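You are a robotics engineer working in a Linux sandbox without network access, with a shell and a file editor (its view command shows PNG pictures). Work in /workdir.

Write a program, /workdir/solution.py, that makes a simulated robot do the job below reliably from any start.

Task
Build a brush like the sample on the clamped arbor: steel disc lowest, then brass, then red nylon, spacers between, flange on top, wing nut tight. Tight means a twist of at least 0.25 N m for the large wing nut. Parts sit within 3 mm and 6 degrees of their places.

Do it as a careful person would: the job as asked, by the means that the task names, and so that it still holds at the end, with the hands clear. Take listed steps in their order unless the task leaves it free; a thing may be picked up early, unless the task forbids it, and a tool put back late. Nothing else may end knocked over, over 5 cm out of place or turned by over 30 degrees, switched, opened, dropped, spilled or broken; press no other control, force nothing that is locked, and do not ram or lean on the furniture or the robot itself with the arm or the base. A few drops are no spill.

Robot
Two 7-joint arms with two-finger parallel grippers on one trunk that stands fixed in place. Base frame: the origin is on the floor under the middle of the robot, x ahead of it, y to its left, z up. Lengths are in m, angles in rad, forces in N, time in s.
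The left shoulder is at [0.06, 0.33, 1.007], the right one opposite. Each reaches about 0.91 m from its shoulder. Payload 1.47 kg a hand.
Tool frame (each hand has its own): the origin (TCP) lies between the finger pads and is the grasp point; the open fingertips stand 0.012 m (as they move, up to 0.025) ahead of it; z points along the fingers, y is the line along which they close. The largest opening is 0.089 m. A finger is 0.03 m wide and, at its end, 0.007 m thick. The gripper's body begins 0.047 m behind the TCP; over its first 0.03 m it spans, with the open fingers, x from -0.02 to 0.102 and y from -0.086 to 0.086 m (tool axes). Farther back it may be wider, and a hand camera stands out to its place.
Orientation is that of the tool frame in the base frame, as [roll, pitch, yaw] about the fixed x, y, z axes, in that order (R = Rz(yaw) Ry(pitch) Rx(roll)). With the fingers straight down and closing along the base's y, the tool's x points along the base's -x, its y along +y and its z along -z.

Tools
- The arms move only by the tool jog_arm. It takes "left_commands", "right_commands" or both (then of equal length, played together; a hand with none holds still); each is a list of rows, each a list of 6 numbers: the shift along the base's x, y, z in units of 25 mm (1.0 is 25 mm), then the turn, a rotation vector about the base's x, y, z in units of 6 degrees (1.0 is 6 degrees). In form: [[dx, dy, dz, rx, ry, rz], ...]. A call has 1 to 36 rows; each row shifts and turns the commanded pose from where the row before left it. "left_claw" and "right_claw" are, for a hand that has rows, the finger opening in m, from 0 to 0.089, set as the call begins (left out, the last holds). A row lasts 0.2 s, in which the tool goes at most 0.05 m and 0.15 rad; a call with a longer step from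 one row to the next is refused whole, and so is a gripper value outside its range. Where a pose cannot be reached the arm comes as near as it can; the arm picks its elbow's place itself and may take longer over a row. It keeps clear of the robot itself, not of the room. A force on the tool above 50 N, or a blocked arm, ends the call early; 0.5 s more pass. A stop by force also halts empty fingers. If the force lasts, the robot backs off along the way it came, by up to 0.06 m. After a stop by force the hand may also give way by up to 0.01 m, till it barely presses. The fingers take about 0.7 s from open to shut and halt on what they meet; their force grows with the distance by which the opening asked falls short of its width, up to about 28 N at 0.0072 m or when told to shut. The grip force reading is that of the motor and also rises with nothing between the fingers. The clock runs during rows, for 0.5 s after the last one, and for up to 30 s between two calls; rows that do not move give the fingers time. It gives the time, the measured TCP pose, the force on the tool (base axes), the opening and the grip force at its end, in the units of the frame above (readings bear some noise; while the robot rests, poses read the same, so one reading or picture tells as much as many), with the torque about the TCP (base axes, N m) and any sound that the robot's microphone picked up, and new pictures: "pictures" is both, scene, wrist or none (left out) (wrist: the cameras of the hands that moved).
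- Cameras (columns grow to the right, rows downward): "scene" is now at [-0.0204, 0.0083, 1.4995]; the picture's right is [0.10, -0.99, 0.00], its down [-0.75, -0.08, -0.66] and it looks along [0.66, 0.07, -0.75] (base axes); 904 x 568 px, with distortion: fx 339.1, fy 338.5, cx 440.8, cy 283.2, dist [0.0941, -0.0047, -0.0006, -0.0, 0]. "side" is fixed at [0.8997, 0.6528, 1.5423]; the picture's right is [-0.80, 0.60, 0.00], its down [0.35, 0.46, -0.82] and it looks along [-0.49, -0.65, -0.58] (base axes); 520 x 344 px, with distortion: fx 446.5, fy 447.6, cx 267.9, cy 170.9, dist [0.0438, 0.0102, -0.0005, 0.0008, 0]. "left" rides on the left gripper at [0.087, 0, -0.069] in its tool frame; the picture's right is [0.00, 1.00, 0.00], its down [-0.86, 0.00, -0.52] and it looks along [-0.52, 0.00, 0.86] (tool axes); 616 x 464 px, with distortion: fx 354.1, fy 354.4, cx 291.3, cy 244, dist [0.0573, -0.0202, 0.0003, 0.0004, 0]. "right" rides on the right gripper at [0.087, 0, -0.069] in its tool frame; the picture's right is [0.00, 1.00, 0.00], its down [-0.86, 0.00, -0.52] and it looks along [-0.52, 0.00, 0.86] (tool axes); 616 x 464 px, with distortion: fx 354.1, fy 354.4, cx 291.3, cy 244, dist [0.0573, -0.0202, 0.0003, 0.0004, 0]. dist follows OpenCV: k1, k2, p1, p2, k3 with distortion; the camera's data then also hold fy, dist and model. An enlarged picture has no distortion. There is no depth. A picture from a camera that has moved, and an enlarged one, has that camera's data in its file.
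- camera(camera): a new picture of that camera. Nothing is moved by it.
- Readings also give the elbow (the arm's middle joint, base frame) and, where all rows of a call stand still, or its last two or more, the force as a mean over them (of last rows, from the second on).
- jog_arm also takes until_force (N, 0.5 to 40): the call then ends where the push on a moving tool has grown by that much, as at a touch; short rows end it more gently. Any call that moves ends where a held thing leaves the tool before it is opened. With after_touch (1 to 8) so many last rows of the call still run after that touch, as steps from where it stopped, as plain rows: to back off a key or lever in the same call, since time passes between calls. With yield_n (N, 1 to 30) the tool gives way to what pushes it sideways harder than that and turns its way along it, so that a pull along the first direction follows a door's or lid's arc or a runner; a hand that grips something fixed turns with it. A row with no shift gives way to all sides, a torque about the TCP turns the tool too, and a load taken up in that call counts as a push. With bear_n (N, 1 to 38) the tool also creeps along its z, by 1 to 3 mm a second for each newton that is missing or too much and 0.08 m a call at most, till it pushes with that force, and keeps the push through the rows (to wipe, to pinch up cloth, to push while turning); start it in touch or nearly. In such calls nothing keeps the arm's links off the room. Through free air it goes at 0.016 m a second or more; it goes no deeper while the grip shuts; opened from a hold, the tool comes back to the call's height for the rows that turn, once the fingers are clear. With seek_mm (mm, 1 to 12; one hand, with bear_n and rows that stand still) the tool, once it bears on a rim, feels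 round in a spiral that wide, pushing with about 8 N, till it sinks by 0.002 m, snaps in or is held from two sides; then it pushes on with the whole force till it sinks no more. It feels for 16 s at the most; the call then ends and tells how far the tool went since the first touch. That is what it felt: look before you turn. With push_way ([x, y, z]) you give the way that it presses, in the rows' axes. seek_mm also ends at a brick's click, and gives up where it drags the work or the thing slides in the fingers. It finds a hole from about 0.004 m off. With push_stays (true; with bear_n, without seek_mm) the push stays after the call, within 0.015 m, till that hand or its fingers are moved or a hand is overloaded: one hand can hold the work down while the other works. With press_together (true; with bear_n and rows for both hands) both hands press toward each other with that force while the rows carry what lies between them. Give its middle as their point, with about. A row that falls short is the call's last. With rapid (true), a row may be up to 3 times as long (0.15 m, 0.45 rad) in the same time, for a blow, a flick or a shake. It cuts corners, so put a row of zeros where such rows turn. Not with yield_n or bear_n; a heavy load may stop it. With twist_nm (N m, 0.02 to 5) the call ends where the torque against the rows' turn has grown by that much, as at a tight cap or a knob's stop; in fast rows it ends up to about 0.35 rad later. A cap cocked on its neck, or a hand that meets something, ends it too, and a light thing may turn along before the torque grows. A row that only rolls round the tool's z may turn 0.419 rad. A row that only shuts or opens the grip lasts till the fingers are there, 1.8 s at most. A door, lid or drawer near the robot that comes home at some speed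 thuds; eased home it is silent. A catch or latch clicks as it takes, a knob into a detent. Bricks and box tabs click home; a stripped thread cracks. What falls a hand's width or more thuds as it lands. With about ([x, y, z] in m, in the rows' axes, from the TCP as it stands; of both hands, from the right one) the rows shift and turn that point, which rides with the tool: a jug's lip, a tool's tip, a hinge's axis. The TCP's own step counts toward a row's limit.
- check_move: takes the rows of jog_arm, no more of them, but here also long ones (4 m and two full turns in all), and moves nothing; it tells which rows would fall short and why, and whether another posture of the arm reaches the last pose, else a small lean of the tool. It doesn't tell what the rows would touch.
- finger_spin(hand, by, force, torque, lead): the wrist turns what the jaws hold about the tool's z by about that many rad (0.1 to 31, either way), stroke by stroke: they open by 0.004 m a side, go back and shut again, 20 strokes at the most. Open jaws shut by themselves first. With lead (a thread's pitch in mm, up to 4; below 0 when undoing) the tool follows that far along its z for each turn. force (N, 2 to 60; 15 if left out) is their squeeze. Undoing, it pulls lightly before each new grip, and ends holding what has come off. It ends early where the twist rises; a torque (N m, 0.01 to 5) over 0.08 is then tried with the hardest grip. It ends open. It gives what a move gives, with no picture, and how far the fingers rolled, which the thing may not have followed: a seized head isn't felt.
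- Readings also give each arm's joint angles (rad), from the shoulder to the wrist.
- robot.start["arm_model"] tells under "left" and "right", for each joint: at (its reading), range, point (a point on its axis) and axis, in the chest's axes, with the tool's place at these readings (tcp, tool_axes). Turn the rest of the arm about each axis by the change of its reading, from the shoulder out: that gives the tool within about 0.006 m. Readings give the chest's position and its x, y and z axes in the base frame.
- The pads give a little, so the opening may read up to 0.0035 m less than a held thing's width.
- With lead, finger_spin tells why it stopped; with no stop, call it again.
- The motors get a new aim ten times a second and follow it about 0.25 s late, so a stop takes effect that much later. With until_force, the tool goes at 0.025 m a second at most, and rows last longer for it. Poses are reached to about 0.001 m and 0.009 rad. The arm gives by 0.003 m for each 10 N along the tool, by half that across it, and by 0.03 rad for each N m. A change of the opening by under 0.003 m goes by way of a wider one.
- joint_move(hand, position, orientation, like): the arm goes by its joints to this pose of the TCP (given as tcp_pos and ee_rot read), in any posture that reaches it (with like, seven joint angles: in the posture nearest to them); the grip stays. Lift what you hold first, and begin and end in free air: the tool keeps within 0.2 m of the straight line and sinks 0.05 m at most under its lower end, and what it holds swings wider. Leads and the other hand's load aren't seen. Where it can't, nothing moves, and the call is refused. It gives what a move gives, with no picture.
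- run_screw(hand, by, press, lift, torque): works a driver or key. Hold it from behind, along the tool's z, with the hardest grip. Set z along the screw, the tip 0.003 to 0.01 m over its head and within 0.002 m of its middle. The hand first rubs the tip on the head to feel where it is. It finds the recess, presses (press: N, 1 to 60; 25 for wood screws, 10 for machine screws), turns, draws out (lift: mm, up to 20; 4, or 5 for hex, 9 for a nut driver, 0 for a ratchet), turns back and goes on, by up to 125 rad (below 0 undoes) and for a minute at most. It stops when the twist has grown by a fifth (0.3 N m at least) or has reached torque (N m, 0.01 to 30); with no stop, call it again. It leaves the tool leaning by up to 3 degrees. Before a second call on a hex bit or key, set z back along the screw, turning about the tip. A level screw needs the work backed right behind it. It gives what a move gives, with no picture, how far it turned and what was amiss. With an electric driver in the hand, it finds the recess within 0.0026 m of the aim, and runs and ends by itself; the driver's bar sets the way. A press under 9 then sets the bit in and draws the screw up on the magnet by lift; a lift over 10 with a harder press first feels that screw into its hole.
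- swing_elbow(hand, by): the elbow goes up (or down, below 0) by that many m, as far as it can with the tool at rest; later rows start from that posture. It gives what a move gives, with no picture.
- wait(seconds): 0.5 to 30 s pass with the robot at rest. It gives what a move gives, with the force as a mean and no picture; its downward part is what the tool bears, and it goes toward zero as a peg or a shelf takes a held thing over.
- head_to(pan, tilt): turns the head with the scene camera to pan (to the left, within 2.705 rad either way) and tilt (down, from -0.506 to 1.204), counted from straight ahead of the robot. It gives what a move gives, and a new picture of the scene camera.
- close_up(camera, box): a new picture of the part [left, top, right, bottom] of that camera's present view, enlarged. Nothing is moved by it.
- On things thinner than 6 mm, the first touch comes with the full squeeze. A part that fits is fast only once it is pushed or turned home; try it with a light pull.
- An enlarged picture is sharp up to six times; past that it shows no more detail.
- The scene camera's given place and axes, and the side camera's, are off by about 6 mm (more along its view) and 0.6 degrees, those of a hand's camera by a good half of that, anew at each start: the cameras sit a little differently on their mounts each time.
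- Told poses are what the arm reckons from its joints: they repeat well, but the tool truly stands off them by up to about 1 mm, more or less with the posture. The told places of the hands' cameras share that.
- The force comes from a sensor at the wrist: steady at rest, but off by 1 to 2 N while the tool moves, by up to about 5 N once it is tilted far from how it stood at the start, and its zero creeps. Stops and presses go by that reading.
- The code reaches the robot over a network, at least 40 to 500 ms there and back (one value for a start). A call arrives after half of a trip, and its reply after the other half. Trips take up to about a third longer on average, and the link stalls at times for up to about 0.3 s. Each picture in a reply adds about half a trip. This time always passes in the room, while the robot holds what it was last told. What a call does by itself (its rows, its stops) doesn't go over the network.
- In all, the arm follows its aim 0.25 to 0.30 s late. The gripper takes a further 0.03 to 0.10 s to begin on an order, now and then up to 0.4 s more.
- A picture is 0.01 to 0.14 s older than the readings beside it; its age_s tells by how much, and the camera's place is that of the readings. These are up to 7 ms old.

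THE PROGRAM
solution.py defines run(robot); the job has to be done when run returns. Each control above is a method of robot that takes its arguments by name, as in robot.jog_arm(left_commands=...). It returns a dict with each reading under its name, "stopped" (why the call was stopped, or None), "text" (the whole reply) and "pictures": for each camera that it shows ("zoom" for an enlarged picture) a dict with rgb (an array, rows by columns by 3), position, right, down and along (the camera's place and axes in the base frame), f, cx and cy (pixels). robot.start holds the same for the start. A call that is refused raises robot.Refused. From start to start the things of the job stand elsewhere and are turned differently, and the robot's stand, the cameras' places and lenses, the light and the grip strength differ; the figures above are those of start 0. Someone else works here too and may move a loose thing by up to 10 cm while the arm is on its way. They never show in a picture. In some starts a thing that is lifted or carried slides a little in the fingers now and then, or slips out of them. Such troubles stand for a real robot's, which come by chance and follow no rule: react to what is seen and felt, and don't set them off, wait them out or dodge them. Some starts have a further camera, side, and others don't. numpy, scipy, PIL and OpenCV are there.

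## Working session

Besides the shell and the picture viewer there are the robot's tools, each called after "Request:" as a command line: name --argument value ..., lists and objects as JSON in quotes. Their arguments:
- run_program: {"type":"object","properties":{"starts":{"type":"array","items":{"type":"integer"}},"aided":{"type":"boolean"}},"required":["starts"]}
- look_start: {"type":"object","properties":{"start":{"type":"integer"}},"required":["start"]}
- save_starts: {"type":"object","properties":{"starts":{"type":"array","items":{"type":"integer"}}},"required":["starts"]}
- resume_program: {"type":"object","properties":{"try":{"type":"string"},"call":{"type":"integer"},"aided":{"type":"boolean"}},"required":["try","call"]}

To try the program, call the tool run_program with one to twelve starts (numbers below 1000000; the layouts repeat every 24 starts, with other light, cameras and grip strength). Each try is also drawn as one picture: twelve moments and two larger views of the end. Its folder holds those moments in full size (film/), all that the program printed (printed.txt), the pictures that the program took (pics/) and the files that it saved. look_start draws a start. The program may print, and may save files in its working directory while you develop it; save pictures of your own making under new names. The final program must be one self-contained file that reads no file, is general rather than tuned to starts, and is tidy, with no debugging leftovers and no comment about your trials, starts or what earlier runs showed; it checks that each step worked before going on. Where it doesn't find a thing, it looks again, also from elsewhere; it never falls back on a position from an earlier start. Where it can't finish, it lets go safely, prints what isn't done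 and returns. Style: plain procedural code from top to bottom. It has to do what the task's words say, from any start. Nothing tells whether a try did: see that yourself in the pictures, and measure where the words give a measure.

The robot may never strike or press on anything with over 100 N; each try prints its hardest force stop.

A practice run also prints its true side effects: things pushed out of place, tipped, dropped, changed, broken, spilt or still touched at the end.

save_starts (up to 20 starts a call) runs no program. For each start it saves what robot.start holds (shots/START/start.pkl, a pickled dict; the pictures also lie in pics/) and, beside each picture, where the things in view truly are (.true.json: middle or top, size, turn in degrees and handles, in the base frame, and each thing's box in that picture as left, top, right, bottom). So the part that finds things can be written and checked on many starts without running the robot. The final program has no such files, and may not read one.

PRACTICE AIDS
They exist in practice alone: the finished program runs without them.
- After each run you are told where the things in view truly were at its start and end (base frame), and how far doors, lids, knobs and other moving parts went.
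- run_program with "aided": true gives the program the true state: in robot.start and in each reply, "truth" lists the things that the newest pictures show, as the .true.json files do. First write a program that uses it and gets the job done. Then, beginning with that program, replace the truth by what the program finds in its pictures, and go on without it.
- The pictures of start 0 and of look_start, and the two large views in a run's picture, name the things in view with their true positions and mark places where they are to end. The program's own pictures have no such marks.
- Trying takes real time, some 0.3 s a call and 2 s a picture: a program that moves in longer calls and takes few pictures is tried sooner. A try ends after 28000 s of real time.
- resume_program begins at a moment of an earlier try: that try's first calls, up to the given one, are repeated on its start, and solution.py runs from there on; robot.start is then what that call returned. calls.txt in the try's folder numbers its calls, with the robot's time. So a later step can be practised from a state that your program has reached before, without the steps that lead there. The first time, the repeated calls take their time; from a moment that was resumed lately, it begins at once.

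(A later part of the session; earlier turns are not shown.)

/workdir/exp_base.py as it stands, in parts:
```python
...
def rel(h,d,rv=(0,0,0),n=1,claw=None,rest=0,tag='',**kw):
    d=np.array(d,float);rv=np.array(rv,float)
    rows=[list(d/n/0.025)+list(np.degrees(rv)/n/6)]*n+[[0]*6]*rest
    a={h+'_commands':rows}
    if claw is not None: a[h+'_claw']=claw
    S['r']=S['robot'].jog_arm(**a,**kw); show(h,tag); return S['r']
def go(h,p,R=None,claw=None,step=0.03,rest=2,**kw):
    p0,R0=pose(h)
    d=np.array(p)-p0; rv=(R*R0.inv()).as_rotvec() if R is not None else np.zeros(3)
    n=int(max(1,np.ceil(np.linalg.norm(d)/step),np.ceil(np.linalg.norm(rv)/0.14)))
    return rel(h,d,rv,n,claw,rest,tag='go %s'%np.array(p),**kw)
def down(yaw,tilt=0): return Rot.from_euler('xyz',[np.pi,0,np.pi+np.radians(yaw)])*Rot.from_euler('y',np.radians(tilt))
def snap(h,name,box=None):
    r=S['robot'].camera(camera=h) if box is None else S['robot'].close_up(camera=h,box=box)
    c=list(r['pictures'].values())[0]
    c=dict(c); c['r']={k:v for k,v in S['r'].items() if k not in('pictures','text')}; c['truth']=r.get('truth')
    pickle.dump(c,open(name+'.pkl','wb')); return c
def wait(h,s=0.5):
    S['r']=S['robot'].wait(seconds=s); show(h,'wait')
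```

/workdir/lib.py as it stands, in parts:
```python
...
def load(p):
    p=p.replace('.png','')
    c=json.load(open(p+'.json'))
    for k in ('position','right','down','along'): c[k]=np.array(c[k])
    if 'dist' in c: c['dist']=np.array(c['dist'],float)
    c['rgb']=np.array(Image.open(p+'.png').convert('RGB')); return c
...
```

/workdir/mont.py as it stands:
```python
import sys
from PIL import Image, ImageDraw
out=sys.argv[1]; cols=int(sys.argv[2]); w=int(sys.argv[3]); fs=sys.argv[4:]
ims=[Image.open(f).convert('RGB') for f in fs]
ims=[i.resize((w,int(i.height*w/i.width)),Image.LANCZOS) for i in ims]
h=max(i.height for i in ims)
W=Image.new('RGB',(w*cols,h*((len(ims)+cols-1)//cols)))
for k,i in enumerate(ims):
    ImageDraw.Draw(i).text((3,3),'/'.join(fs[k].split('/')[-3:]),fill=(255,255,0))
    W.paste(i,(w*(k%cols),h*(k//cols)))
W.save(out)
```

```bash
cd /workdir/runs/005_start0; ls; sed 's/stopped in row.*/STOP/' printed.txt | cut -c1-190 | head -64; ls pics | grep png
```

```text
cal0.pkl
cal1.pkl
cal2.pkl
cal3.pkl
cal4.pkl
cal5.pkl
cal6.pkl
cal7.pkl
cal8.pkl
cal9.pkl
calls.txt
film
film.png
held.pkl
held2.pkl
heldz.pkl
over.pkl
pics
pre.pkl
printed.txt
s1.pkl
solution.py
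touch20.pkl
touch50.pkl
go [0.3  0.4  1.24] 2.6 [0.3, 0.4002, 1.2401] [-3.141, 0.0, 3.141] F [0.0, 0.2, 0.1] T [-0.02, 0.0, 0.01] w 0.0888 0.1 j7 -2.833 None []
go [ 0.5  -0.06  1.08] 5.3 [0.5, -0.0601, 1.0799] [-3.141, 0.0, 3.142] F [-0.2, 0.2, -0.3] T [-0.02, -0.03, 0.0] w 0.0888 0.1 j7 -2.653 None []
wait 6.4 [0.5, -0.0602, 1.0796] [-3.141, 0.0, 3.142] F [-0.1, 0.0, -0.2] T [0.0, -0.01, 0.0] w 0.0888 0.2 j7 -2.653 None []
go [ 0.58 -0.06  1.04] 8.2 [0.58, -0.0597, 1.04] [-3.141, 0.0, 3.142] F [-0.2, 0.0, 0.2] T [-0.01, -0.04, 0.0] w 0.0888 0.1 j7 -2.81 None []
wait 9.3 [0.58, -0.0598, 1.0399] [-3.141, 0.0, 3.142] F [-0.3, 0.0, 0.0] T [-0.01, -0.05, 0.0] w 0.0888 0.1 j7 -2.81 None []
go [ 0.58 -0.03  1.04] 12.2 [0.5802, -0.0306, 1.0402] [3.14, 0.0, 2.095] F [0.0, 0.0, -0.1] T [0.0, 0.0, 0.0] w 0.0888 0.1 j7 -1.77 None []
wait 13.3 [0.5802, -0.0306, 1.0402] [3.14, 0.0, 2.096] F [0.0, -0.2, -0.1] T [0.03, -0.01, 0.0] w 0.0888 0.1 j7 -1.772 None []
go [ 0.55 -0.03  1.04] 16.1 [0.5498, -0.0294, 1.0401] [-3.14, -0.003, 1.045] F [-0.1, 0.2, -0.5] T [-0.03, -0.01, 0.0] w 0.0888 0.0 j7 -0.737 None []
wait 17.2 [0.5498, -0.0294, 1.0402] [-3.14, -0.003, 1.047] F [-0.1, 0.2, -0.5] T [-0.02, -0.01, 0.0] w 0.0888 0.0 j7 -0.738 None []
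go [ 0.55 -0.06  1.04] 20.1 [0.5494, -0.06, 1.0402] [-3.14, 0.0, 0.002] F [0.0, -0.2, 0.2] T [0.02, 0.01, 0.01] w 0.0888 0.0 j7 0.188 None []
wait 21.2 [0.5494, -0.0599, 1.0402] [-3.14, 0.0, 0.002] F [0.0, -0.1, 0.2] T [0.01, 0.0, 0.0] w 0.0888 0.0 j7 0.188 None []
go [ 0.55 -0.06  1.06] 23.2 [0.5507, -0.0601, 1.0605] [3.14, -0.522, -0.003] F [-0.4, 1.2, -0.1] T [-0.17, -0.03, -0.08] w 0.0888 0.0 j7 0.326 None []
wait 24.3 [0.5506, -0.0599, 1.0604] [3.14, -0.52, -0.003] F [-0.5, 1.0, -0.1] T [-0.14, -0.06, -0.06] w 0.0888 0.1 j7 0.326 None []
go [ 0.55 -0.06  1.06] 27.9 [0.5504, -0.0598, 1.0595] [3.141, -0.003, 1.571] F [-0.1, 0.2, 0.3] T [-0.03, -0.02, 0.0] w 0.0888 0.0 j7 -1.29 None []
wait 29.1 [0.5504, -0.0598, 1.0596] [3.141, -0.003, 1.571] F [-0.3, 0.1, 0.2] T [-0.01, -0.05, 0.0] w 0.0888 0.0 j7 -1.29 None []
go [ 0.5  -0.06  1.06] 32.7 [0.4999, -0.0604, 1.0601] [3.138, 0.005, -3.14] F [-0.2, 0.1, -0.1] T [-0.01, -0.02, 0.0] w 0.0888 0.0 j7 -2.669 None []
wait 33.8 [0.4999, -0.0603, 1.0601] [3.138, 0.005, -3.142] F [-0.2, 0.1, -0.3] T [-0.02, -0.03, 0.0] w 0.0888 0.1 j7 -2.669 None []
go [ 0.5  -0.06  1.06] 35.8 [0.4997, -0.0593, 1.0602] [-3.14, -0.525, -3.138] F [0.7, -0.7, -0.3] T [0.09, 0.1, -0.05] w 0.0888 0.0 j7 -2.808 None []
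wait 36.9 [0.4998, -0.0595, 1.06] [-3.14, -0.527, -3.14] F [0.7, -0.9, -0.3] T [0.11, 0.1, -0.06] w 0.0888 0.1 j7 -2.808 None []
go [ 0.5  -0.06  1.06] 39.0 [0.5003, -0.0599, 1.0601] [-3.138, 0.0, 3.136] F [-0.1, 0.0, -0.1] T [0.0, -0.01, 0.0] w 0.0888 0.0 j7 -2.686 None []
wait 40.1 [0.5003, -0.0599, 1.0602] [-3.138, 0.0, 3.136] F [-0.1, 0.2, -0.1] T [-0.04, -0.01, 0.0] w 0.0888 0.1 j7 -2.686 None []
go [ 0.5  -0.12  1.  ] 41.9 [0.4998, -0.12, 1.0001] [3.138, -0.002, -3.138] F [-0.3, 0.2, -0.1] T [-0.03, -0.05, 0.0] w 0.0888 0.1 j7 -2.74 None []
 43.1 [0.4999, -0.1199, 1.0001] [3.138, -0.002, -3.138] F [-0.4, 0.0, -0.1] T [-0.01, -0.06, 0.01] w 0.0888 0.0 j7 -2.74 None []
wait 44.2 [0.4999, -0.1199, 1.0001] [3.138, -0.002, -3.138] F [-0.3, 0.1, -0.3] T [-0.02, -0.04, 0.0] w 0.0888 0.0 j7 -2.74 None []
 45.5 [0.501, -0.1198, 1.0002] [3.138, -0.002, -3.138] F [-0.1, 0.4, 0.0] T [-0.06, -0.02, 0.0] w 0.0888 0.1 j7 -2.744 None []
wait 46.6 [0.501, -0.1198, 1.0001] [3.138, -0.002, -3.138] F [-0.1, 0.3, 0.0] T [-0.04, -0.01, 0.0] w 0.0888 0.1 j7 -2.744 None []
 47.9 [0.501, -0.1198, 1.0001] [3.138, -0.002, -3.138] F [0.0, 0.2, 0.0] T [-0.04, 0.0, 0.0] w 0.0888 0.0 j7 -2.744 None []
wait 49.0 [0.501, -0.1198, 1.0001] [3.138, -0.002, -3.138] F [0.0, 0.2, -0.1] T [-0.04, 0.01, 0.0] w 0.0888 0.0 j7 -2.744 None []
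 50.2 [0.501, -0.1198, 1.0001] [3.138, -0.002, -3.138] F [0.0, 0.2, 0.0] T [-0.03, 0.0, 0.0] w 0.0888 0.0 j7 -2.744 None []
wait 51.3 [0.501, -0.1198, 1.0001] [3.138, -0.002, -3.138] F [0.1, 0.2, -0.2] T [-0.03, 0.01, 0.0] w 0.0888 0.0 j7 -2.744 None []
go [ 0.51 -0.11  0.89] 53.2 [0.5096, -0.11, 0.8897] [3.14, 0.003, -3.138] F [-0.1, 0.1, -0.4] T [-0.02, -0.03, 0.0] w 0.0888 0.0 j7 -2.873 None []
 56.4 [0.5102, -0.1095, 0.8623] [3.14, 0.003, -3.138] F [0.1, 0.2, 0.5] T [-0.07, 0.0, 0.01] w 0.0888 0.3 j7 -2.906 STOP
wait 57.5 [0.5102, -0.1096, 0.8623] [3.14, 0.003, -3.138] F [0.0, 0.3, 0.3] T [-0.05, 0.0, 0.01] w 0.0888 0.1 j7 -2.906 None []
 58.8 [0.5102, -0.1096, 0.8674] [3.14, 0.003, -3.138] F [0.2, 0.2, -0.3] T [-0.02, 0.02, 0.0] w 0.0888 0.1 j7 -2.899 None []
go [ 0.51 -0.11  0.89] 60.0 [0.5094, -0.1101, 0.8901] [-3.136, -0.002, 3.137] F [0.2, -0.1, -0.3] T [0.01, 0.02, 0.01] w 0.07 0.1 j7 -2.854 None []
 62.7 [0.5091, -0.11, 0.869] [-3.138, -0.002, 3.137] F [0.1, -0.3, 0.4] T [0.01, 0.0, 0.0] w 0.07 0.0 j7 -2.878 STOP
wait 63.8 [0.5092, -0.1097, 0.869] [-3.138, -0.002, 3.137] F [0.0, -0.2, 0.2] T [0.01, 0.02, 0.0] w 0.07 0.1 j7 -2.878 None []
 65.0 [0.5102, -0.1096, 0.8742] [-3.136, -0.002, 3.137] F [-0.1, 0.0, -0.3] T [0.0, -0.02, 0.0] w 0.07 0.1 j7 -2.871 None []
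go [ 0.51 -0.11  0.89] 66.3 [0.5095, -0.1104, 0.8893] [3.138, 0.005, -3.138] F [0.0, 0.0, -0.2] T [-0.01, -0.01, 0.0] w 0.0502 0.1 j7 -2.861 None []
 68.6 [0.5095, -0.1106, 0.8732] [3.138, 0.005, -3.138] F [0.0, -0.1, 0.1] T [-0.03, 0.03, 0.0] w 0.0502 0.3 j7 -2.878 STOP
wait 69.7 [0.5095, -0.1103, 0.8732] [3.138, 0.005, -3.138] F [-0.1, 0.1, 0.0] T [-0.04, -0.02, 0.01] w 0.0502 0.1 j7 -2.878 None []
 71.2 [0.5094, -0.1106, 0.8781] [3.138, 0.005, -3.138] F [0.0, 0.2, -0.3] T [-0.04, 0.0, 0.0] w 0.0502 0.1 j7 -2.871 None []
go [ 0.51 -0.11  0.89] 72.4 [0.5097, -0.1105, 0.8895] [3.138, -0.003, 3.136] F [-0.2, 0.1, 0.0] T [-0.02, -0.03, 0.0] w 0.0347 0.0 j7 -2.852 None []
 74.8 [0.5101, -0.1094, 0.8747] [3.14, -0.003, 3.136] F [-0.4, -0.2, 0.3] T [-0.01, -0.03, 0.0] w 0.0347 0.2 j7 -2.868 STOP
wait 75.9 [0.5102, -0.1094, 0.8748] [3.138, -0.003, 3.136] F [-0.2, 0.0, 0.2] T [-0.01, -0.01, 0.0] w 0.0347 0.1 j7 -2.868 None []
 77.1 [0.5103, -0.1096, 0.8794] [3.138, -0.003, 3.136] F [0.1, 0.2, -0.3] T [-0.03, 0.01, 0.0] w 0.0347 0.0 j7 -2.862 None []
go [ 0.51 -0.11  0.89] 78.4 [0.5098, -0.1103, 0.8901] [-3.138, 0.0, -3.138] F [-0.1, 0.5, -0.3] T [-0.07, -0.02, 0.01] w 0.0201 0.0 j7 -2.847 None []
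 80.6 [0.51, -0.1106, 0.8755] [-3.138, 0.0, -3.138] F [-0.1, 0.0, 0.1] T [-0.02, 0.01, 0.01] w 0.0201 0.0 j7 -2.862 STOP
wait 81.7 [0.5101, -0.1105, 0.8755] [-3.137, 0.0, -3.138] F [-0.1, 0.1, -0.2] T [-0.02, -0.01, 0.01] w 0.0201 0.0 j7 -2.862 None []
 83.1 [0.5098, -0.1104, 0.8805] [-3.138, 0.0, -3.138] F [-0.1, -0.3, -0.3] T [0.04, -0.02, 0.0] w 0.0201 0.0 j7 -2.855 None []
go [ 0.51 -0.11  0.89] 84.4 [0.5102, -0.1095, 0.8893] [-3.138, 0.0, -3.138] F [-0.1, 0.1, -0.1] T [-0.02, -0.02, 0.0] w 0.0 22.4 j7 -2.843 None []
 86.7 [0.5096, -0.1097, 0.8744] [-3.137, 0.0, -3.138] F [0.2, -0.1, 0.3] T [-0.01, 0.0, 0.01] w 0.0 22.1 j7 -2.857 STOP
wait 87.8 [0.5096, -0.1097, 0.8744] [-3.138, 0.0, -3.138] F [-0.1, -0.1, 0.1] T [0.0, -0.01, 0.01] w 0.0 22.5 j7 -2.857 None []
 89.0 [0.5098, -0.1094, 0.8795] [-3.138, 0.0, -3.138] F [-0.1, -0.1, -0.4] T [0.01, -0.02, 0.0] w 0.0 22.7 j7 -2.852 None []
go [ 0.51 -0.11  0.92] 90.5 [0.5102, -0.1106, 0.9201] [-3.138, 0.0, -3.138] F [-0.2, -0.2, -0.3] T [0.02, -0.04, 0.01] w 0.0 22.4 j7 -2.805 None []
go [ 0.479 -0.029  0.92 ] 92.1 [0.4786, -0.0287, 0.9198] [-3.138, 0.0, -3.138] F [0.2, -0.1, -0.3] T [0.01, 0.01, 0.0] w 0.0703 0.2 j7 -2.642 None []
go [ 0.479 -0.029  0.875] 93.7 [0.4794, -0.0292, 0.875] [-3.138, 0.0, -3.138] F [0.2, 0.0, -0.2] T [-0.01, 0.02, 0.0] w 0.0703 0.2 j7 -2.695 None []
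 95.6 [0.4794, -0.0293, 0.8752] [-3.138, 0.0, -3.138] F [-0.1, -0.4, 0.3] T [0.06, -0.03, 0.01] w 0.0521 27.4 j7 -2.695 None []
wait 96.7 [0.4794, -0.0293, 0.8752] [-3.138, 0.0, -3.138] F [-0.1, -0.3, 0.3] T [0.05, -0.03, 0.0] w 0.0521 27.2 j7 -2.695 None []
go [ 0.479 -0.029  1.02 ] 99.1 [0.4788, -0.0289, 1.0202] [-3.138, 0.0, -3.138] F [-0.2, -0.1, -0.8] T [0.01, -0.04, 0.0] w 0.0521 27.9 j7 -2.594 None []
go [ 0.595 -0.061  1.   ] 101.3 [0.5946, -0.0605, 0.9995] [-3.138, 0.0, -3.138] F [-0.1, 0.1, -0.9] T [-0.02, -0.03, 0.0] w 0.0521 28.4 j7 -2.862 None []
 107.9 [0.5958, -0.0603, 0.9253] [-3.138, 0.0, -3.138] F [-0.1, 0.2, 0.4] T [-0.01, -0.01, 0.0] w 0.0521 28.0 j7 -2.892 STOP
wait 109.1 [0.5951, -0.0601, 0.9253] [-3.138, 0.0, -3.138] F [1.8, 1.1, -0.4] T [0.03, -0.04, 0.01] w 0.0521 27.8 j7 -2.89 None []
[{'name': 'steel brush disc', 'centre': [0.595, -0.06, 0.905], 'size': [0.052, 0.052, 0.01], 'yaw': -123.0, 'tilt': 0, 'foot_top_z': [0.9, 0.91]}]
000_left.png
000_right.png
000_scene.png
000_side.png
005_right.png
008_right.png
012_right.png
016_right.png
019_right.png
023_right.png
027_right.png
030_right.png
034_right.png
037_right.png
064_right.png
075_right.png
085_right.png
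089_right.png
090_zoom.png
093_right.png
095_right.png
096_scene.png
097_right.png
097_scene.png
```

```bash
cd /workdir/runs/005_start0/pics; python3 /workdir/mont.py /workdir/pics/b.png 3 616 019_right.png 023_right.png 034_right.png 075_right.png 085_right.png 090_zoom.png 093_right.png 095_right.png 097_right.png; python3 -c "
from PIL import Image
Image.open('096_scene.png').crop((400,100,640,340)).resize((720,720),Image.LANCZOS).save('/workdir/pics/a.png')"
```

```text
(no output)
```

View /workdir/pics/b.png

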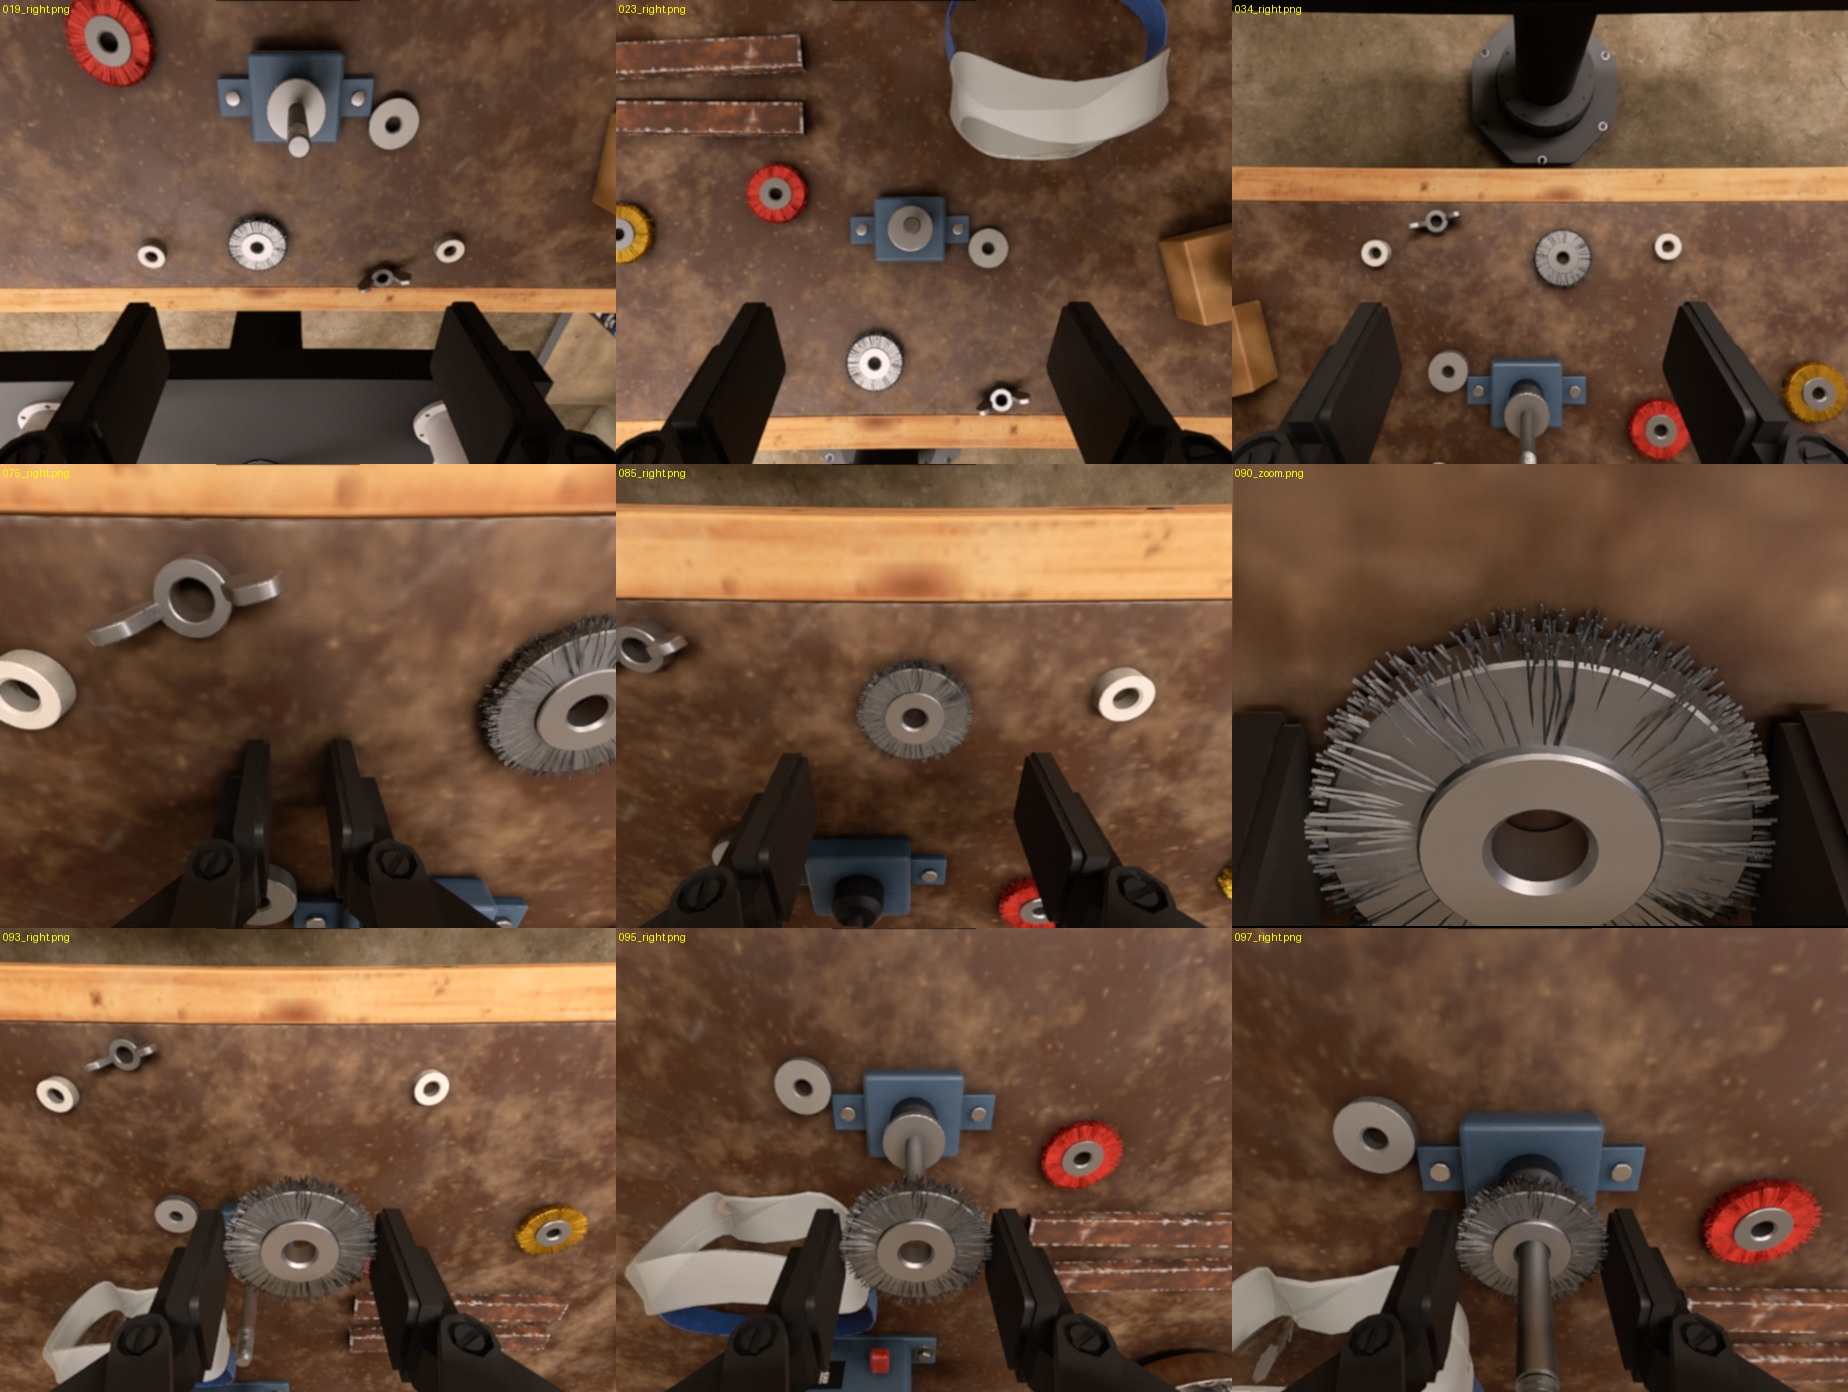

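```bash
cd /workdir; cat > cal_try.py <<'E'
import pickle, numpy as np, cv2, time, sys
from scipy.spatial.transform import Rotation as Rot
from scipy.optimize import least_squares
np.set_printoptions(precision=4,suppress=True,linewidth=200)
def mk(c,m=np.zeros(6)):
    A=np.stack([c['right'],c['down'],c['along']],1); u,_,v=np.linalg.svd(A); A=u@v
    return dict(p=c['position']+A@m[:3],A=A@Rot.from_rotvec(m[3:]).as_matrix(),f=np.array([c['f'],c.get('fy',c['f'])]),c=np.array([c['cx'],c['cy']]),d=np.array(c.get('dist',np.zeros(5)),float),rgb=c['rgb'])
def proj(v,P):
    q=(P-v['p'])@v['A']; z=np.maximum(q[...,2],1e-3); x=q[...,0]/z;y=q[...,1]/z
    r=x*x+y*y; k1,k2,p1,p2,k3=v['d']; rr=np.minimum(r,3); s=1+k1*rr+k2*rr*rr
    return np.stack([x*s+2*p1*x*y+p2*(r+2*x*x),y*s+p1*(r+2*y*y)+2*p2*x*y],-1)*v['f']+v['c']
def top(v,c,z,half,res):
    g=np.arange(-half,half+res/2,res); X,Y=np.meshgrid(c[0]+g,c[1]+g)
    uv=proj(v,np.stack([X,Y,np.full_like(X,z)],-1)).astype(np.float32)
    h,w=v['rgb'].shape[:2]
    ok=(uv[...,0]>2)&(uv[...,0]<w-3)&(uv[...,1]>2)&(uv[...,1]<h-3)
    return cv2.remap(v['rgb'],uv[...,0],uv[...,1],cv2.INTER_LINEAR),ok
def calib(cs,c,z,verbose=True):
    m=np.zeros(6);half=.25;res=.001
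    for it,S in enumerate((16,4)):
        vs=[mk(k,m) for k in cs]; T=[]
        for v in vs:
            im,ok=top(v,c,z,half,res); g=np.log(im.astype(np.float32).sum(2)+20)
            T.append((np.clip(cv2.GaussianBlur(g,(0,0),1)-cv2.GaussianBlur(g,(0,0),6),-.12,.12),ok))
        obs=[];W=18
        for i in range(len(cs)):
            for j in range(i):
                a=[];b=[]
                for y in range(40,460,25):
                    for x in range(40,460,25):
                        sl=np.s_[y-W:y+W+1,x-W:x+W+1]
                        if not(T[i][1][sl].all() and T[j][1][sl].all()): continue
                        r=cv2.matchTemplate(T[j][0][y-W-S:y+W+S+1,x-W-S:x+W+S+1],T[i][0][sl],cv2.TM_CCOEFF_NORMED)
                        _,mx,_,(u,w)=cv2.minMaxLoc(r)
                        if mx<.8 or not(0<u<2*S and 0<w<2*S): continue
                        du=.5*(r[w,u-1]-r[w,u+1])/(r[w,u-1]+r[w,u+1]-2*mx);dw=.5*(r[w-1,u]-r[w+1,u])/(r[w-1,u]+r[w+1,u]-2*mx)
                        a.append([x,y]);b.append([x+u+du-S,y+w+dw-S])
                if a:
                    f=lambda q,v:(np.c_[np.array(q)*res-half+c,np.full(len(q),z)]-v['p'])@v['A']
                    obs.append((i,j,f(a,vs[i]),f(b,vs[j])))
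        def rs(x):
            vs=[mk(k,x[:6]) for k in cs]
            def hit(v,q):
                d=q@v['A'].T; return (v['p']+d*((x[6]-v['p'][2])/d[:,2:]))[:,:2]
            return np.concatenate([(hit(vs[i],a)-hit(vs[j],b)).ravel() for i,j,a,b in obs])*1000
        s=least_squares(rs,np.r_[m,z],loss='cauchy',f_scale=.5,x_scale=.003)
        m=s.x[:6];z=s.x[6]
        if verbose: print(len(s.fun)//2,s.x*1000,np.median(np.abs(s.fun)))
    return m,z
if __name__=='__main__':
    cs=[pickle.load(open(f'runs/005_start0/cal{k}.pkl','rb')) for k in range(10)]
    for sel in ([0,1,2,3,4,5,6,7,8],[0,1,2,3,4,6],[0,1,2,3,4,5,6],[0,4,6,8],[0,1,3,5],[1,2,7,8]):
        t=time.time(); m,z=calib([cs[k] for k in sel],np.array([.55,-.05]),.85); print(sel,time.time()-t)
    m,z=calib(cs,np.array([.55,-.05]),.85); pickle.dump((m,z),open('cal0.pkl','wb'))
    ims=[top(mk(k,m),[.55,-.05],z+.009,.15,.0005) for k in cs[:9]]
    ims=[i*o[...,None] for i,o in ims]
    cv2.imwrite('pics/a.png',np.vstack([np.hstack(ims[k:k+3]) for k in (0,3,6)])[...,::-1])
E
python3 cal_try.py
```

```text
2741 [ -2.6991   2.4635  -3.1246   0.4976   1.2602   2.3045 849.8355] 0.249098012275642
2583 [ -2.6867   2.4905  -3.1057   0.6482   1.2338   2.2985 849.7315] 0.21017996463762456
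[0, 1, 2, 3, 4, 5, 6, 7, 8] 3.3297760486602783
1105 [ -2.7306  15.3025 -24.3755   0.5911   1.5163   1.6177 874.5942] 0.2201677271329583
1035 [ -2.731   12.7702 -20.1763   0.5971   1.5178   1.6504 869.6682] 0.19149771790094583
[0, 1, 2, 3, 4, 6] 1.3344719409942627
1591 [ -2.6186   2.3792  -3.149    0.4832   0.7655   3.0395 849.5548] 0.23032315312091975
1507 [ -2.6222   2.3594  -3.1037   0.4681   0.7572   3.1038 849.5047] 0.19882312118268963
[0, 1, 2, 3, 4, 5, 6] 1.8945088386535645
418 [ -2.7813   3.2262  -3.0043   1.6219   1.5079   1.875  850.7726] 0.18847217909963299
380 [ -2.7183   3.2501  -2.9926   1.8311   1.3238   1.8687 850.6158] 0.13417367897700094
[0, 4, 6, 8] 0.6345388889312744
458 [ -2.7885   2.3301  -3.6259   0.1583   1.2942   2.2647 849.5791] 0.20485678522134607
436 [ -2.7855   2.2663  -3.5571   0.0413   1.296    2.0477 849.4803] 0.17224331410514715
[0, 1, 3, 5] 0.6707875728607178
431 [ -2.8926   2.9082  -3.4234   0.9243   2.3227   1.9374 850.5966] 0.21470868138847438
415 [ -2.9019   2.9512  -3.4278   1.0188   2.3222   2.0732 850.5451] 0.19109427886776498
[1, 2, 7, 8] 0.5671801567077637
3683 [ -2.71     2.5079  -3.1227   0.4564   1.3209   2.2155 850.0544] 0.23527588342736605
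3476 [ -2.6967   2.5261  -3.1011   0.582    1.2897   2.2078 849.9505] 0.2027653806791485
```

View /workdir/pics/a.png

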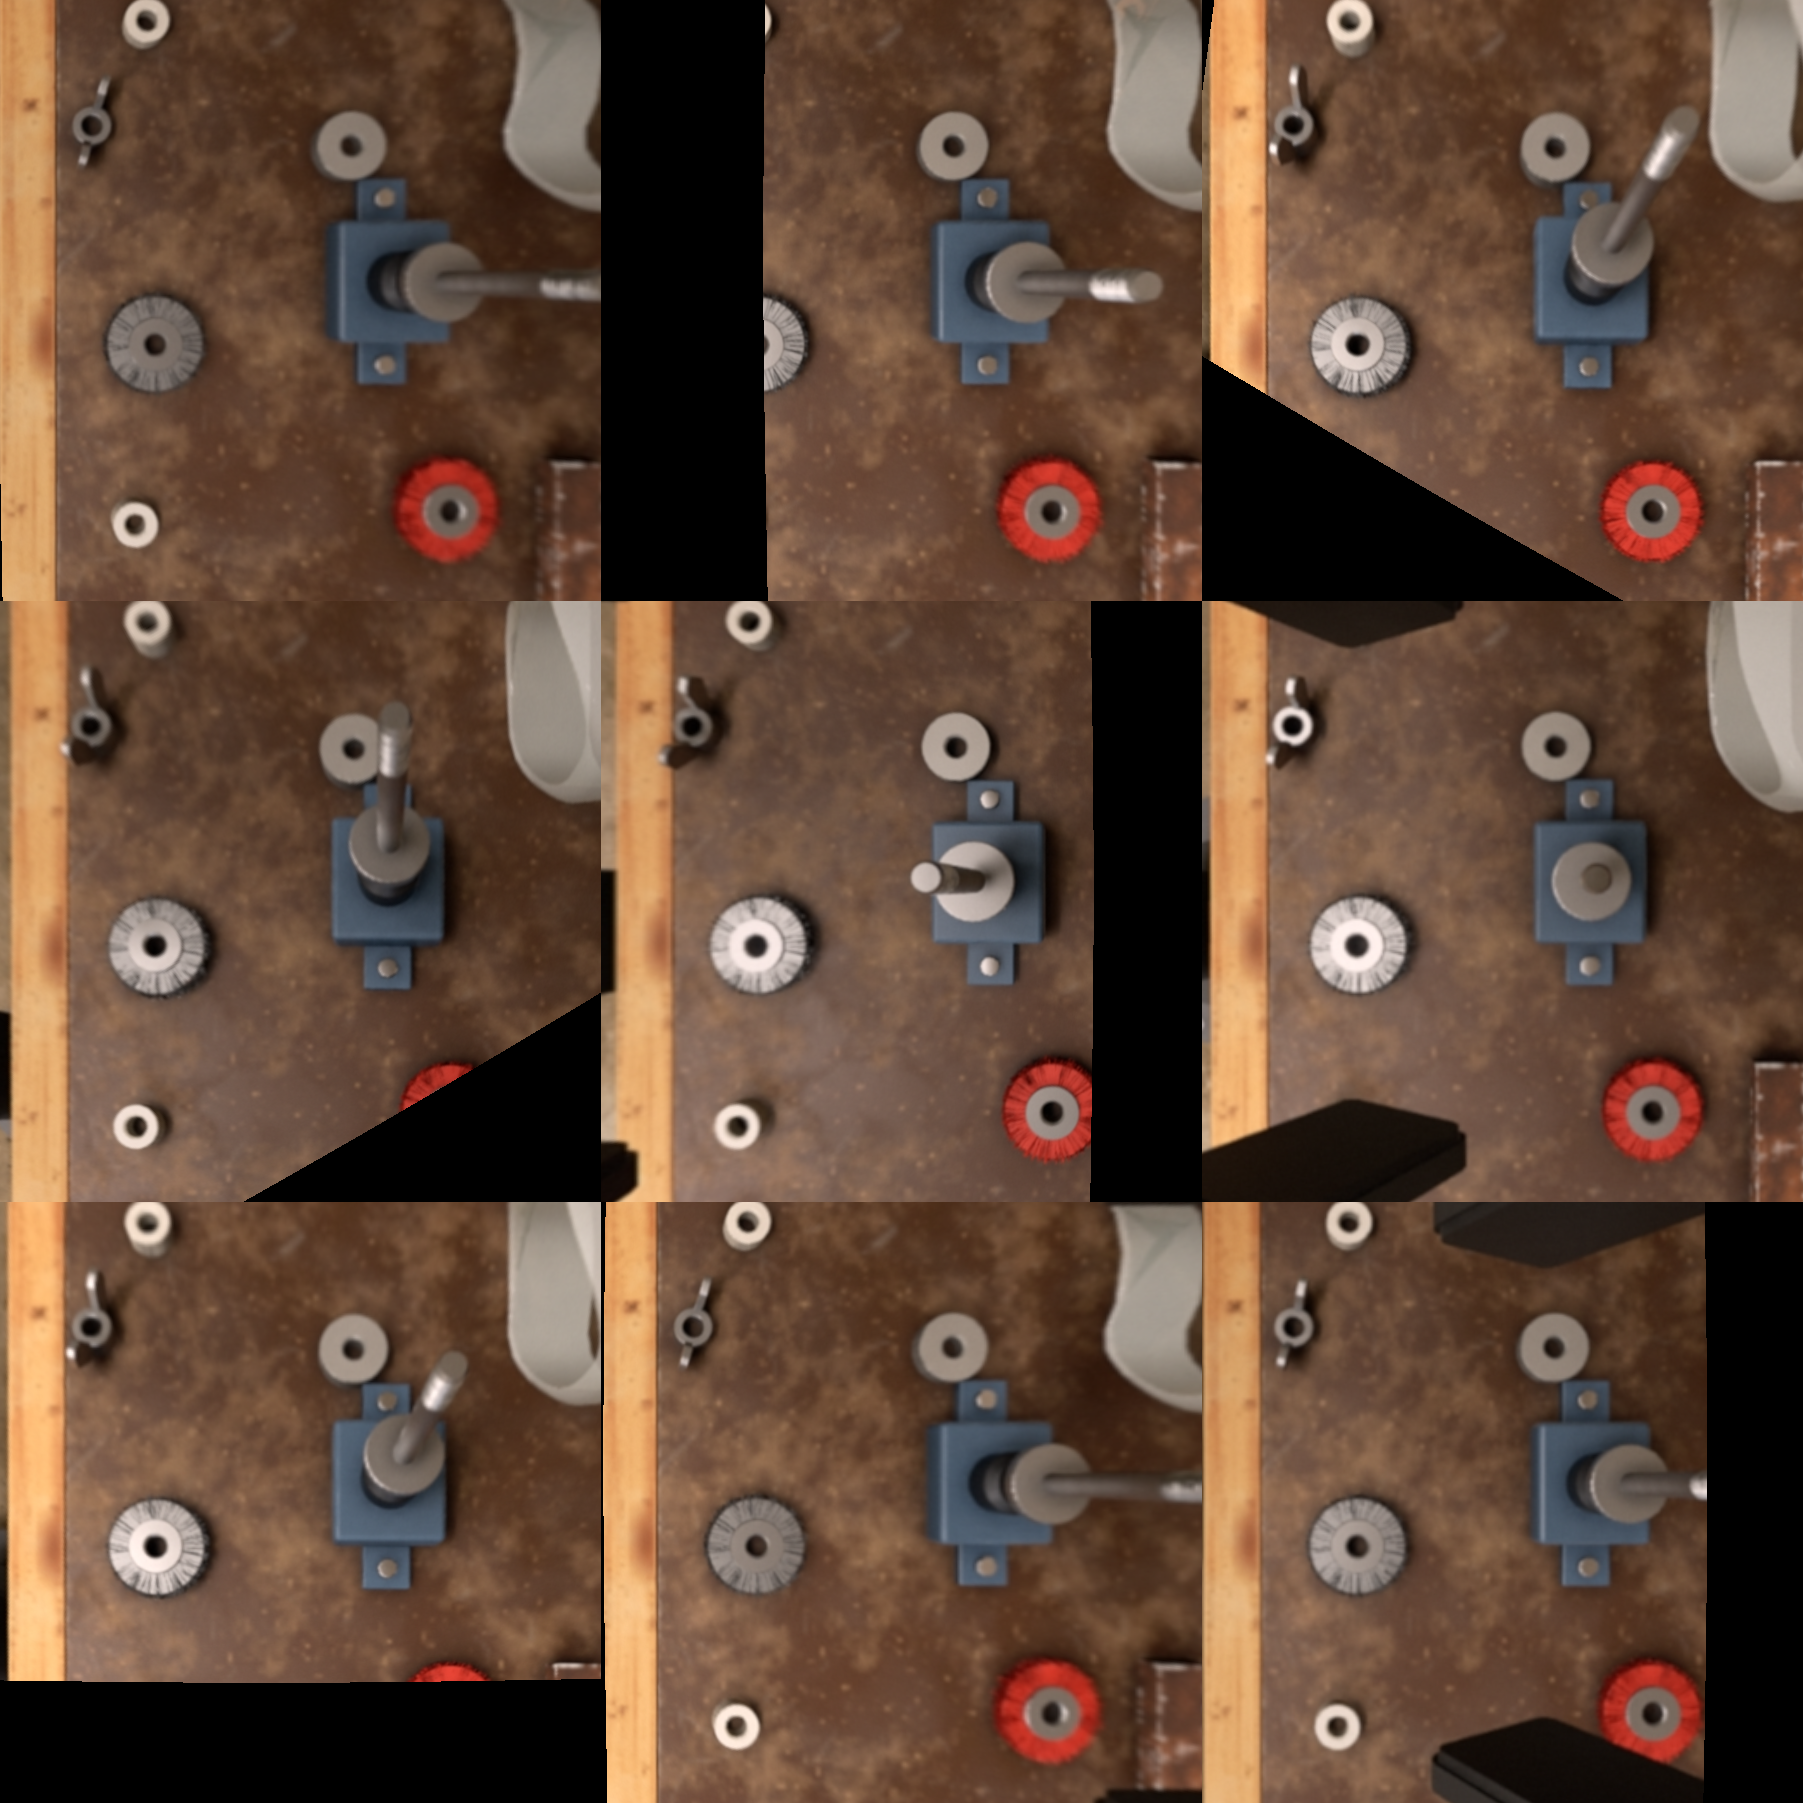

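```bash
cd /workdir; cat exp_base.py > solution.py; cat >> solution.py <<'E'
def tip(w): return np.interp(w,[0,.02,.035,.05,.07,.0888],[.0244,.0255,.0247,.0232,.019,.0123])
def truth(n): return [(t['centre'],t['yaw'],t['tilt']) for t in S['r']['truth'] if n in t['name']]
def run(robot):
    S['robot']=robot; S['r']=robot.start
    go('left',[0.3,0.4,1.24])
    z=.9
    for n,h,p,w,t,yaw in [('steel brush','right',(.479,-.029),.052,.01,0),('spacer','right',(.475,-.191),.022,.009,0),('brass','left',(.593,.186),.052,.01,0),('spacer','right',(.469,.062),.022,.009,0),('nylon','right',(.626,.055),.052,.01,-90),('flange','right',(.578,-.128),.034,.008,-90)]:
        if h=='left': go('right',[.4,-.35,1.15])
        go(h,[*p,1.05],down(yaw),claw=w+.014); snap(h,'a'+n)
        zt=.85+tip(w)+.0015
        go(h,[*p,zt+.02]); go(h,[*p,zt],step=.01); rel(h,(0,0,0),n=3,claw=w-.012); snap(h,'b'+n,[200,200,400,350])
        go(h,[*p,1.02]); go(h,[.595,-.06,1.02],down(yaw)); go(h,[.595,-.06,1.005]); snap(h,'c'+n,[200,200,400,350])
        rel(h,(0,0,zt-.85+z-1.005-.002),n=24,until_force=4); wait(h); print(truth(n))
        rel(h,(0,0,0),n=3,claw=w+.012); go(h,[.595,-.06,1.05]); snap(h,'d'+n); print(truth(n))
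        if h=='left': go('left',[0.3,0.4,1.24])
        z+=t
    go('right',[.447,-.138,1.05],down(-90)); go('right',[.447,-.138,.95]); snap('right','nut')
E
```

```text
(no output)
```

Request:
run_program --starts '[0]' --aided true

```text
start 0: the program ran to its end; ended at 160 s after 96 calls; force stops 0; side effects: none; picture: runs/006_start0/film.png
truly, at the start (base frame, m): steel brush disc middle [0.479, -0.029, 0.855], turned -123.0 degrees; arbor spacer middle [0.475, -0.191, 0.854], turned -98.0 degrees; brass brush disc middle [0.593, 0.186, 0.855], turned -115.0 degrees; arbor spacer middle [0.469, 0.062, 0.854], turned -167.0 degrees; nylon brush disc middle [0.626, 0.055, 0.855], turned -12.0 degrees; clamping flange middle [0.578, -0.128, 0.854], turned -118.0 degrees; large wing nut middle [0.447, -0.138, 0.861], turned -74.0 degrees; mounted brush sample middle [0.558, -0.319, 0.915], turned -76.0 degrees
truly, at the end (base frame, m): steel brush disc middle [0.595, -0.06, 0.905], turned -123.0 degrees; arbor spacer middle [0.595, -0.061, 0.914], turned -103.0 degrees; brass brush disc middle [0.595, -0.06, 0.924], turned -115.0 degrees; arbor spacer middle [0.595, -0.06, 0.933], turned -166.0 degrees; nylon brush disc middle [0.595, -0.061, 0.943], turned -36.0 degrees; clamping flange middle [0.595, -0.06, 0.952], turned -118.0 degrees; large wing nut middle [0.447, -0.138, 0.861], turned -74.0 degrees; mounted brush sample middle [0.558, -0.319, 0.915], turned -76.0 degrees; safety goggles middle [0.73, -0.17, 0.887], turned -90.0 degrees; steel bar middle [0.69, 0.13, 0.856], turned -90.0 degrees; wire wheel switch middle [0.817, -0.088, 0.885], turned to -0.0 degrees (shut 0.0, open 35.0); steel bar middle [0.74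, 0.13, 0.856], turned -87.0 degrees
truly, parts that move: wire wheel switch turns from 0 (shut) to 35 (open) degrees: -0 at the start, -0 to -0 on the way, -0 at the end; wire wheel turns from 0 (shut) to 360 (open) degrees: 0 at the start, 0 to 0 on the way, 0 at the end
03, 0.01, 0.01] w 0.0644 0.0 j7 -1.236 None []
go [ 0.595 -0.06   1.05 ] 133.2 [0.5949, -0.0607, 1.0501] [-3.14, 0.003, 1.574] F [0.0, -0.3, -0.3] T [0.04, -0.01, 0.0] w 0.0644 0.0 j7 -1.222 None []
[([0.595, -0.06, 0.943], -40.0, 0)]
go [ 0.578 -0.128  1.05 ] 135.0 [0.5777, -0.1279, 1.0495] [-3.141, -0.004, 1.569] F [0.2, 0.0, -0.2] T [0.0, 0.02, 0.01] w 0.0485 0.0 j7 -1.29 None []
go [ 0.578  -0.128   0.8963] 137.4 [0.5781, -0.1273, 0.8963] [-3.141, -0.002, 1.569] F [0.3, -0.3, -0.3] T [0.04, 0.03, 0.01] w 0.0485 0.0 j7 -1.337 None []
go [ 0.578  -0.128   0.8763] 139.1 [0.5788, -0.1268, 0.878] [3.14, -0.007, 1.57] F [-0.2, 1.8, 2.4] T [0.14, -0.08, 0.04] w 0.0485 0.0 j7 -1.351 None []
 140.5 [0.5788, -0.1272, 0.8787] [3.138, -0.003, 1.574] F [-0.6, 1.6, 3.9] T [-0.05, -0.1, 0.05] w 0.034 27.8 j7 -1.351 None []
go [ 0.578 -0.128  1.02 ] 142.8 [0.5773, -0.1294, 1.0182] [-3.141, -0.002, 1.573] F [0.0, -0.1, -0.7] T [0.02, 0.0, 0.0] w 0.034 27.9 j7 -1.292 None []
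go [ 0.595 -0.06   1.02 ] 144.4 [0.595, -0.0594, 1.0202] [-3.141, -0.004, 1.573] F [0.1, -0.4, -0.8] T [0.06, 0.01, 0.0] w 0.034 27.6 j7 -1.222 None []
go [ 0.595 -0.06   1.005] 145.7 [0.595, -0.0601, 1.0048] [-3.141, -0.002, 1.573] F [-0.2, 0.0, -0.5] T [0.0, -0.03, 0.0] w 0.034 27.6 j7 -1.225 None []
 150.8 [0.5955, -0.0599, 0.9793] [3.142, -0.007, 1.573] F [-0.1, 1.3, 0.0] T [0.02, -0.02, 0.0] w 0.034 28.0 j7 -1.23 stopped in row 22 (right hand): the force on the tool changed by as much as was asked; the commanded pose now lies on the row's line, as far along as the tool got ["stopped in row 22 (right hand): the force on the tool changed by as much as was asked; the commanded pose now lies on the row's line, as far along as the tool got"]
wait 151.9 [0.5954, -0.0598, 0.9794] [3.14, 0.0, 1.564] F [0.0, 2.5, -0.4] T [0.06, -0.03, 0.01] w 0.034 28.0 j7 -1.218 None []
[([0.595, -0.061, 0.955], -118.0, 1)]
 153.3 [0.5953, -0.0607, 0.9792] [3.14, 0.0, 1.564] F [0.0, -0.1, -0.6] T [0.01, 0.0, 0.0] w 0.0459 0.1 j7 -1.218 None []
go [ 0.595 -0.06   1.05 ] 155.0 [0.5945, -0.0599, 1.0501] [3.14, 0.0, 1.564] F [0.0, -0.5, -0.4] T [0.08, 0.0, 0.0] w 0.0459 0.0 j7 -1.203 None []
[([0.595, -0.06, 0.952], -118.0, 0)]
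go [ 0.447 -0.138  1.05 ] 157.4 [0.447, -0.1377, 1.0498] [-3.142, 0.0, 1.571] F [0.0, 0.0, -0.3] T [-0.01, -0.01, 0.01] w 0.0459 0.1 j7 -1.054 None []
go [ 0.447 -0.138  0.95 ] 159.3 [0.4472, -0.1383, 0.95] [-3.142, 0.0, 1.571] F [0.1, -0.1, -0.3] T [0.02, 0.01, 0.01] w 0.0459 0.0 j7 -1.073 None []
```

```bash
cd /workdir/runs/006_start0; sed 's/stopped in row.*/STOP/' printed.txt | cut -c1-170 | grep -A3 -B0 -E "STOP" | head -50; tail -3 calls.txt; cd /workdir; python3 - <<'E'
import pickle,glob,cv2,numpy as np
fs=[f'runs/006_start0/{k}{n}.pkl' for k in 'cd' for n in ('spacer','brass','flange')]+['runs/006_start0/nut.pkl','runs/006_start0/bflange.pkl','runs/006_start0/bspacer.pkl']
ims=[cv2.resize(pickle.load(open(f,'rb'))['rgb'],(560,420)) for f in fs]
cv2.imwrite('pics/a.png',np.vstack([np.hstack(ims[k:k+3]) for k in (0,3,6)])[...,::-1])
E
```

```text
 22.4 [0.595, -0.0599, 0.9248] [-3.141, 0.0, 3.142] F [0.2, 0.0, 0.6] T [-0.02, 0.0, 0.01] w 0.0521 27.9 j7 -2.85 STOP
wait 23.5 [0.595, -0.0598, 0.9247] [-3.141, 0.0, 3.142] F [-0.1, -0.1, 0.3] T [-0.02, 0.0, 0.01] w 0.0521 27.9 j7 -2.85 None []
[([0.595, -0.06, 0.905], -123.0, 0)]
 25.0 [0.5949, -0.0598, 0.9247] [-3.141, 0.0, 3.142] F [-0.1, 0.0, 0.0] T [0.01, -0.01, 0.01] w 0.064 0.0 j7 -2.85 None []
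--
 76.2 [0.5955, -0.0598, 0.9436] [3.14, 0.002, -3.142] F [-0.2, 0.1, 0.7] T [0.02, -0.01, 0.01] w 0.0515 27.7 j7 -2.656 STOP
wait 77.3 [0.5956, -0.0598, 0.9436] [3.141, 0.002, -3.142] F [-0.1, -0.1, 0.3] T [0.02, 0.0, 0.02] w 0.0515 28.0 j7 -2.656 None []
[([0.595, -0.06, 0.924], -115.0, 0)]
 78.7 [0.5956, -0.0598, 0.9436] [3.141, 0.002, -3.142] F [0.0, -0.2, 0.3] T [0.02, 0.0, 0.01] w 0.064 0.0 j7 -2.656 None []
--
 128.9 [0.5949, -0.0598, 0.9763] [-3.14, 0.003, 1.574] F [0.0, -1.3, -0.8] T [0.0, -0.03, 0.01] w 0.0512 28.0 j7 -1.237 STOP
wait 130.1 [0.595, -0.0598, 0.9768] [-3.14, 0.003, 1.574] F [0.0, -0.7, -0.5] T [0.01, 0.0, 0.01] w 0.0512 27.9 j7 -1.237 None []
[([0.595, -0.059, 0.957], -39.0, 0)]
 131.5 [0.5949, -0.059, 0.9766] [-3.14, 0.003, 1.574] F [0.1, -0.2, -0.2] T [0.03, 0.01, 0.01] w 0.0644 0.0 j7 -1.236 None []
--
 150.8 [0.5955, -0.0599, 0.9793] [3.142, -0.007, 1.573] F [-0.1, 1.3, 0.0] T [0.02, -0.02, 0.0] w 0.034 28.0 j7 -1.23 STOP
wait 151.9 [0.5954, -0.0598, 0.9794] [3.14, 0.0, 1.564] F [0.0, 2.5, -0.4] T [0.06, -0.03, 0.01] w 0.034 28.0 j7 -1.218 None []
[([0.595, -0.061, 0.955], -118.0, 1)]
 153.3 [0.5953, -0.0607, 0.9792] [3.14, 0.0, 1.564] F [0.0, -0.1, -0.6] T [0.01, 0.0, 0.0] w 0.0459 0.1 j7 -1.218 None []
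94 157.4 s jog_arm
95 159.3 s jog_arm
96 159.4 s camera
```

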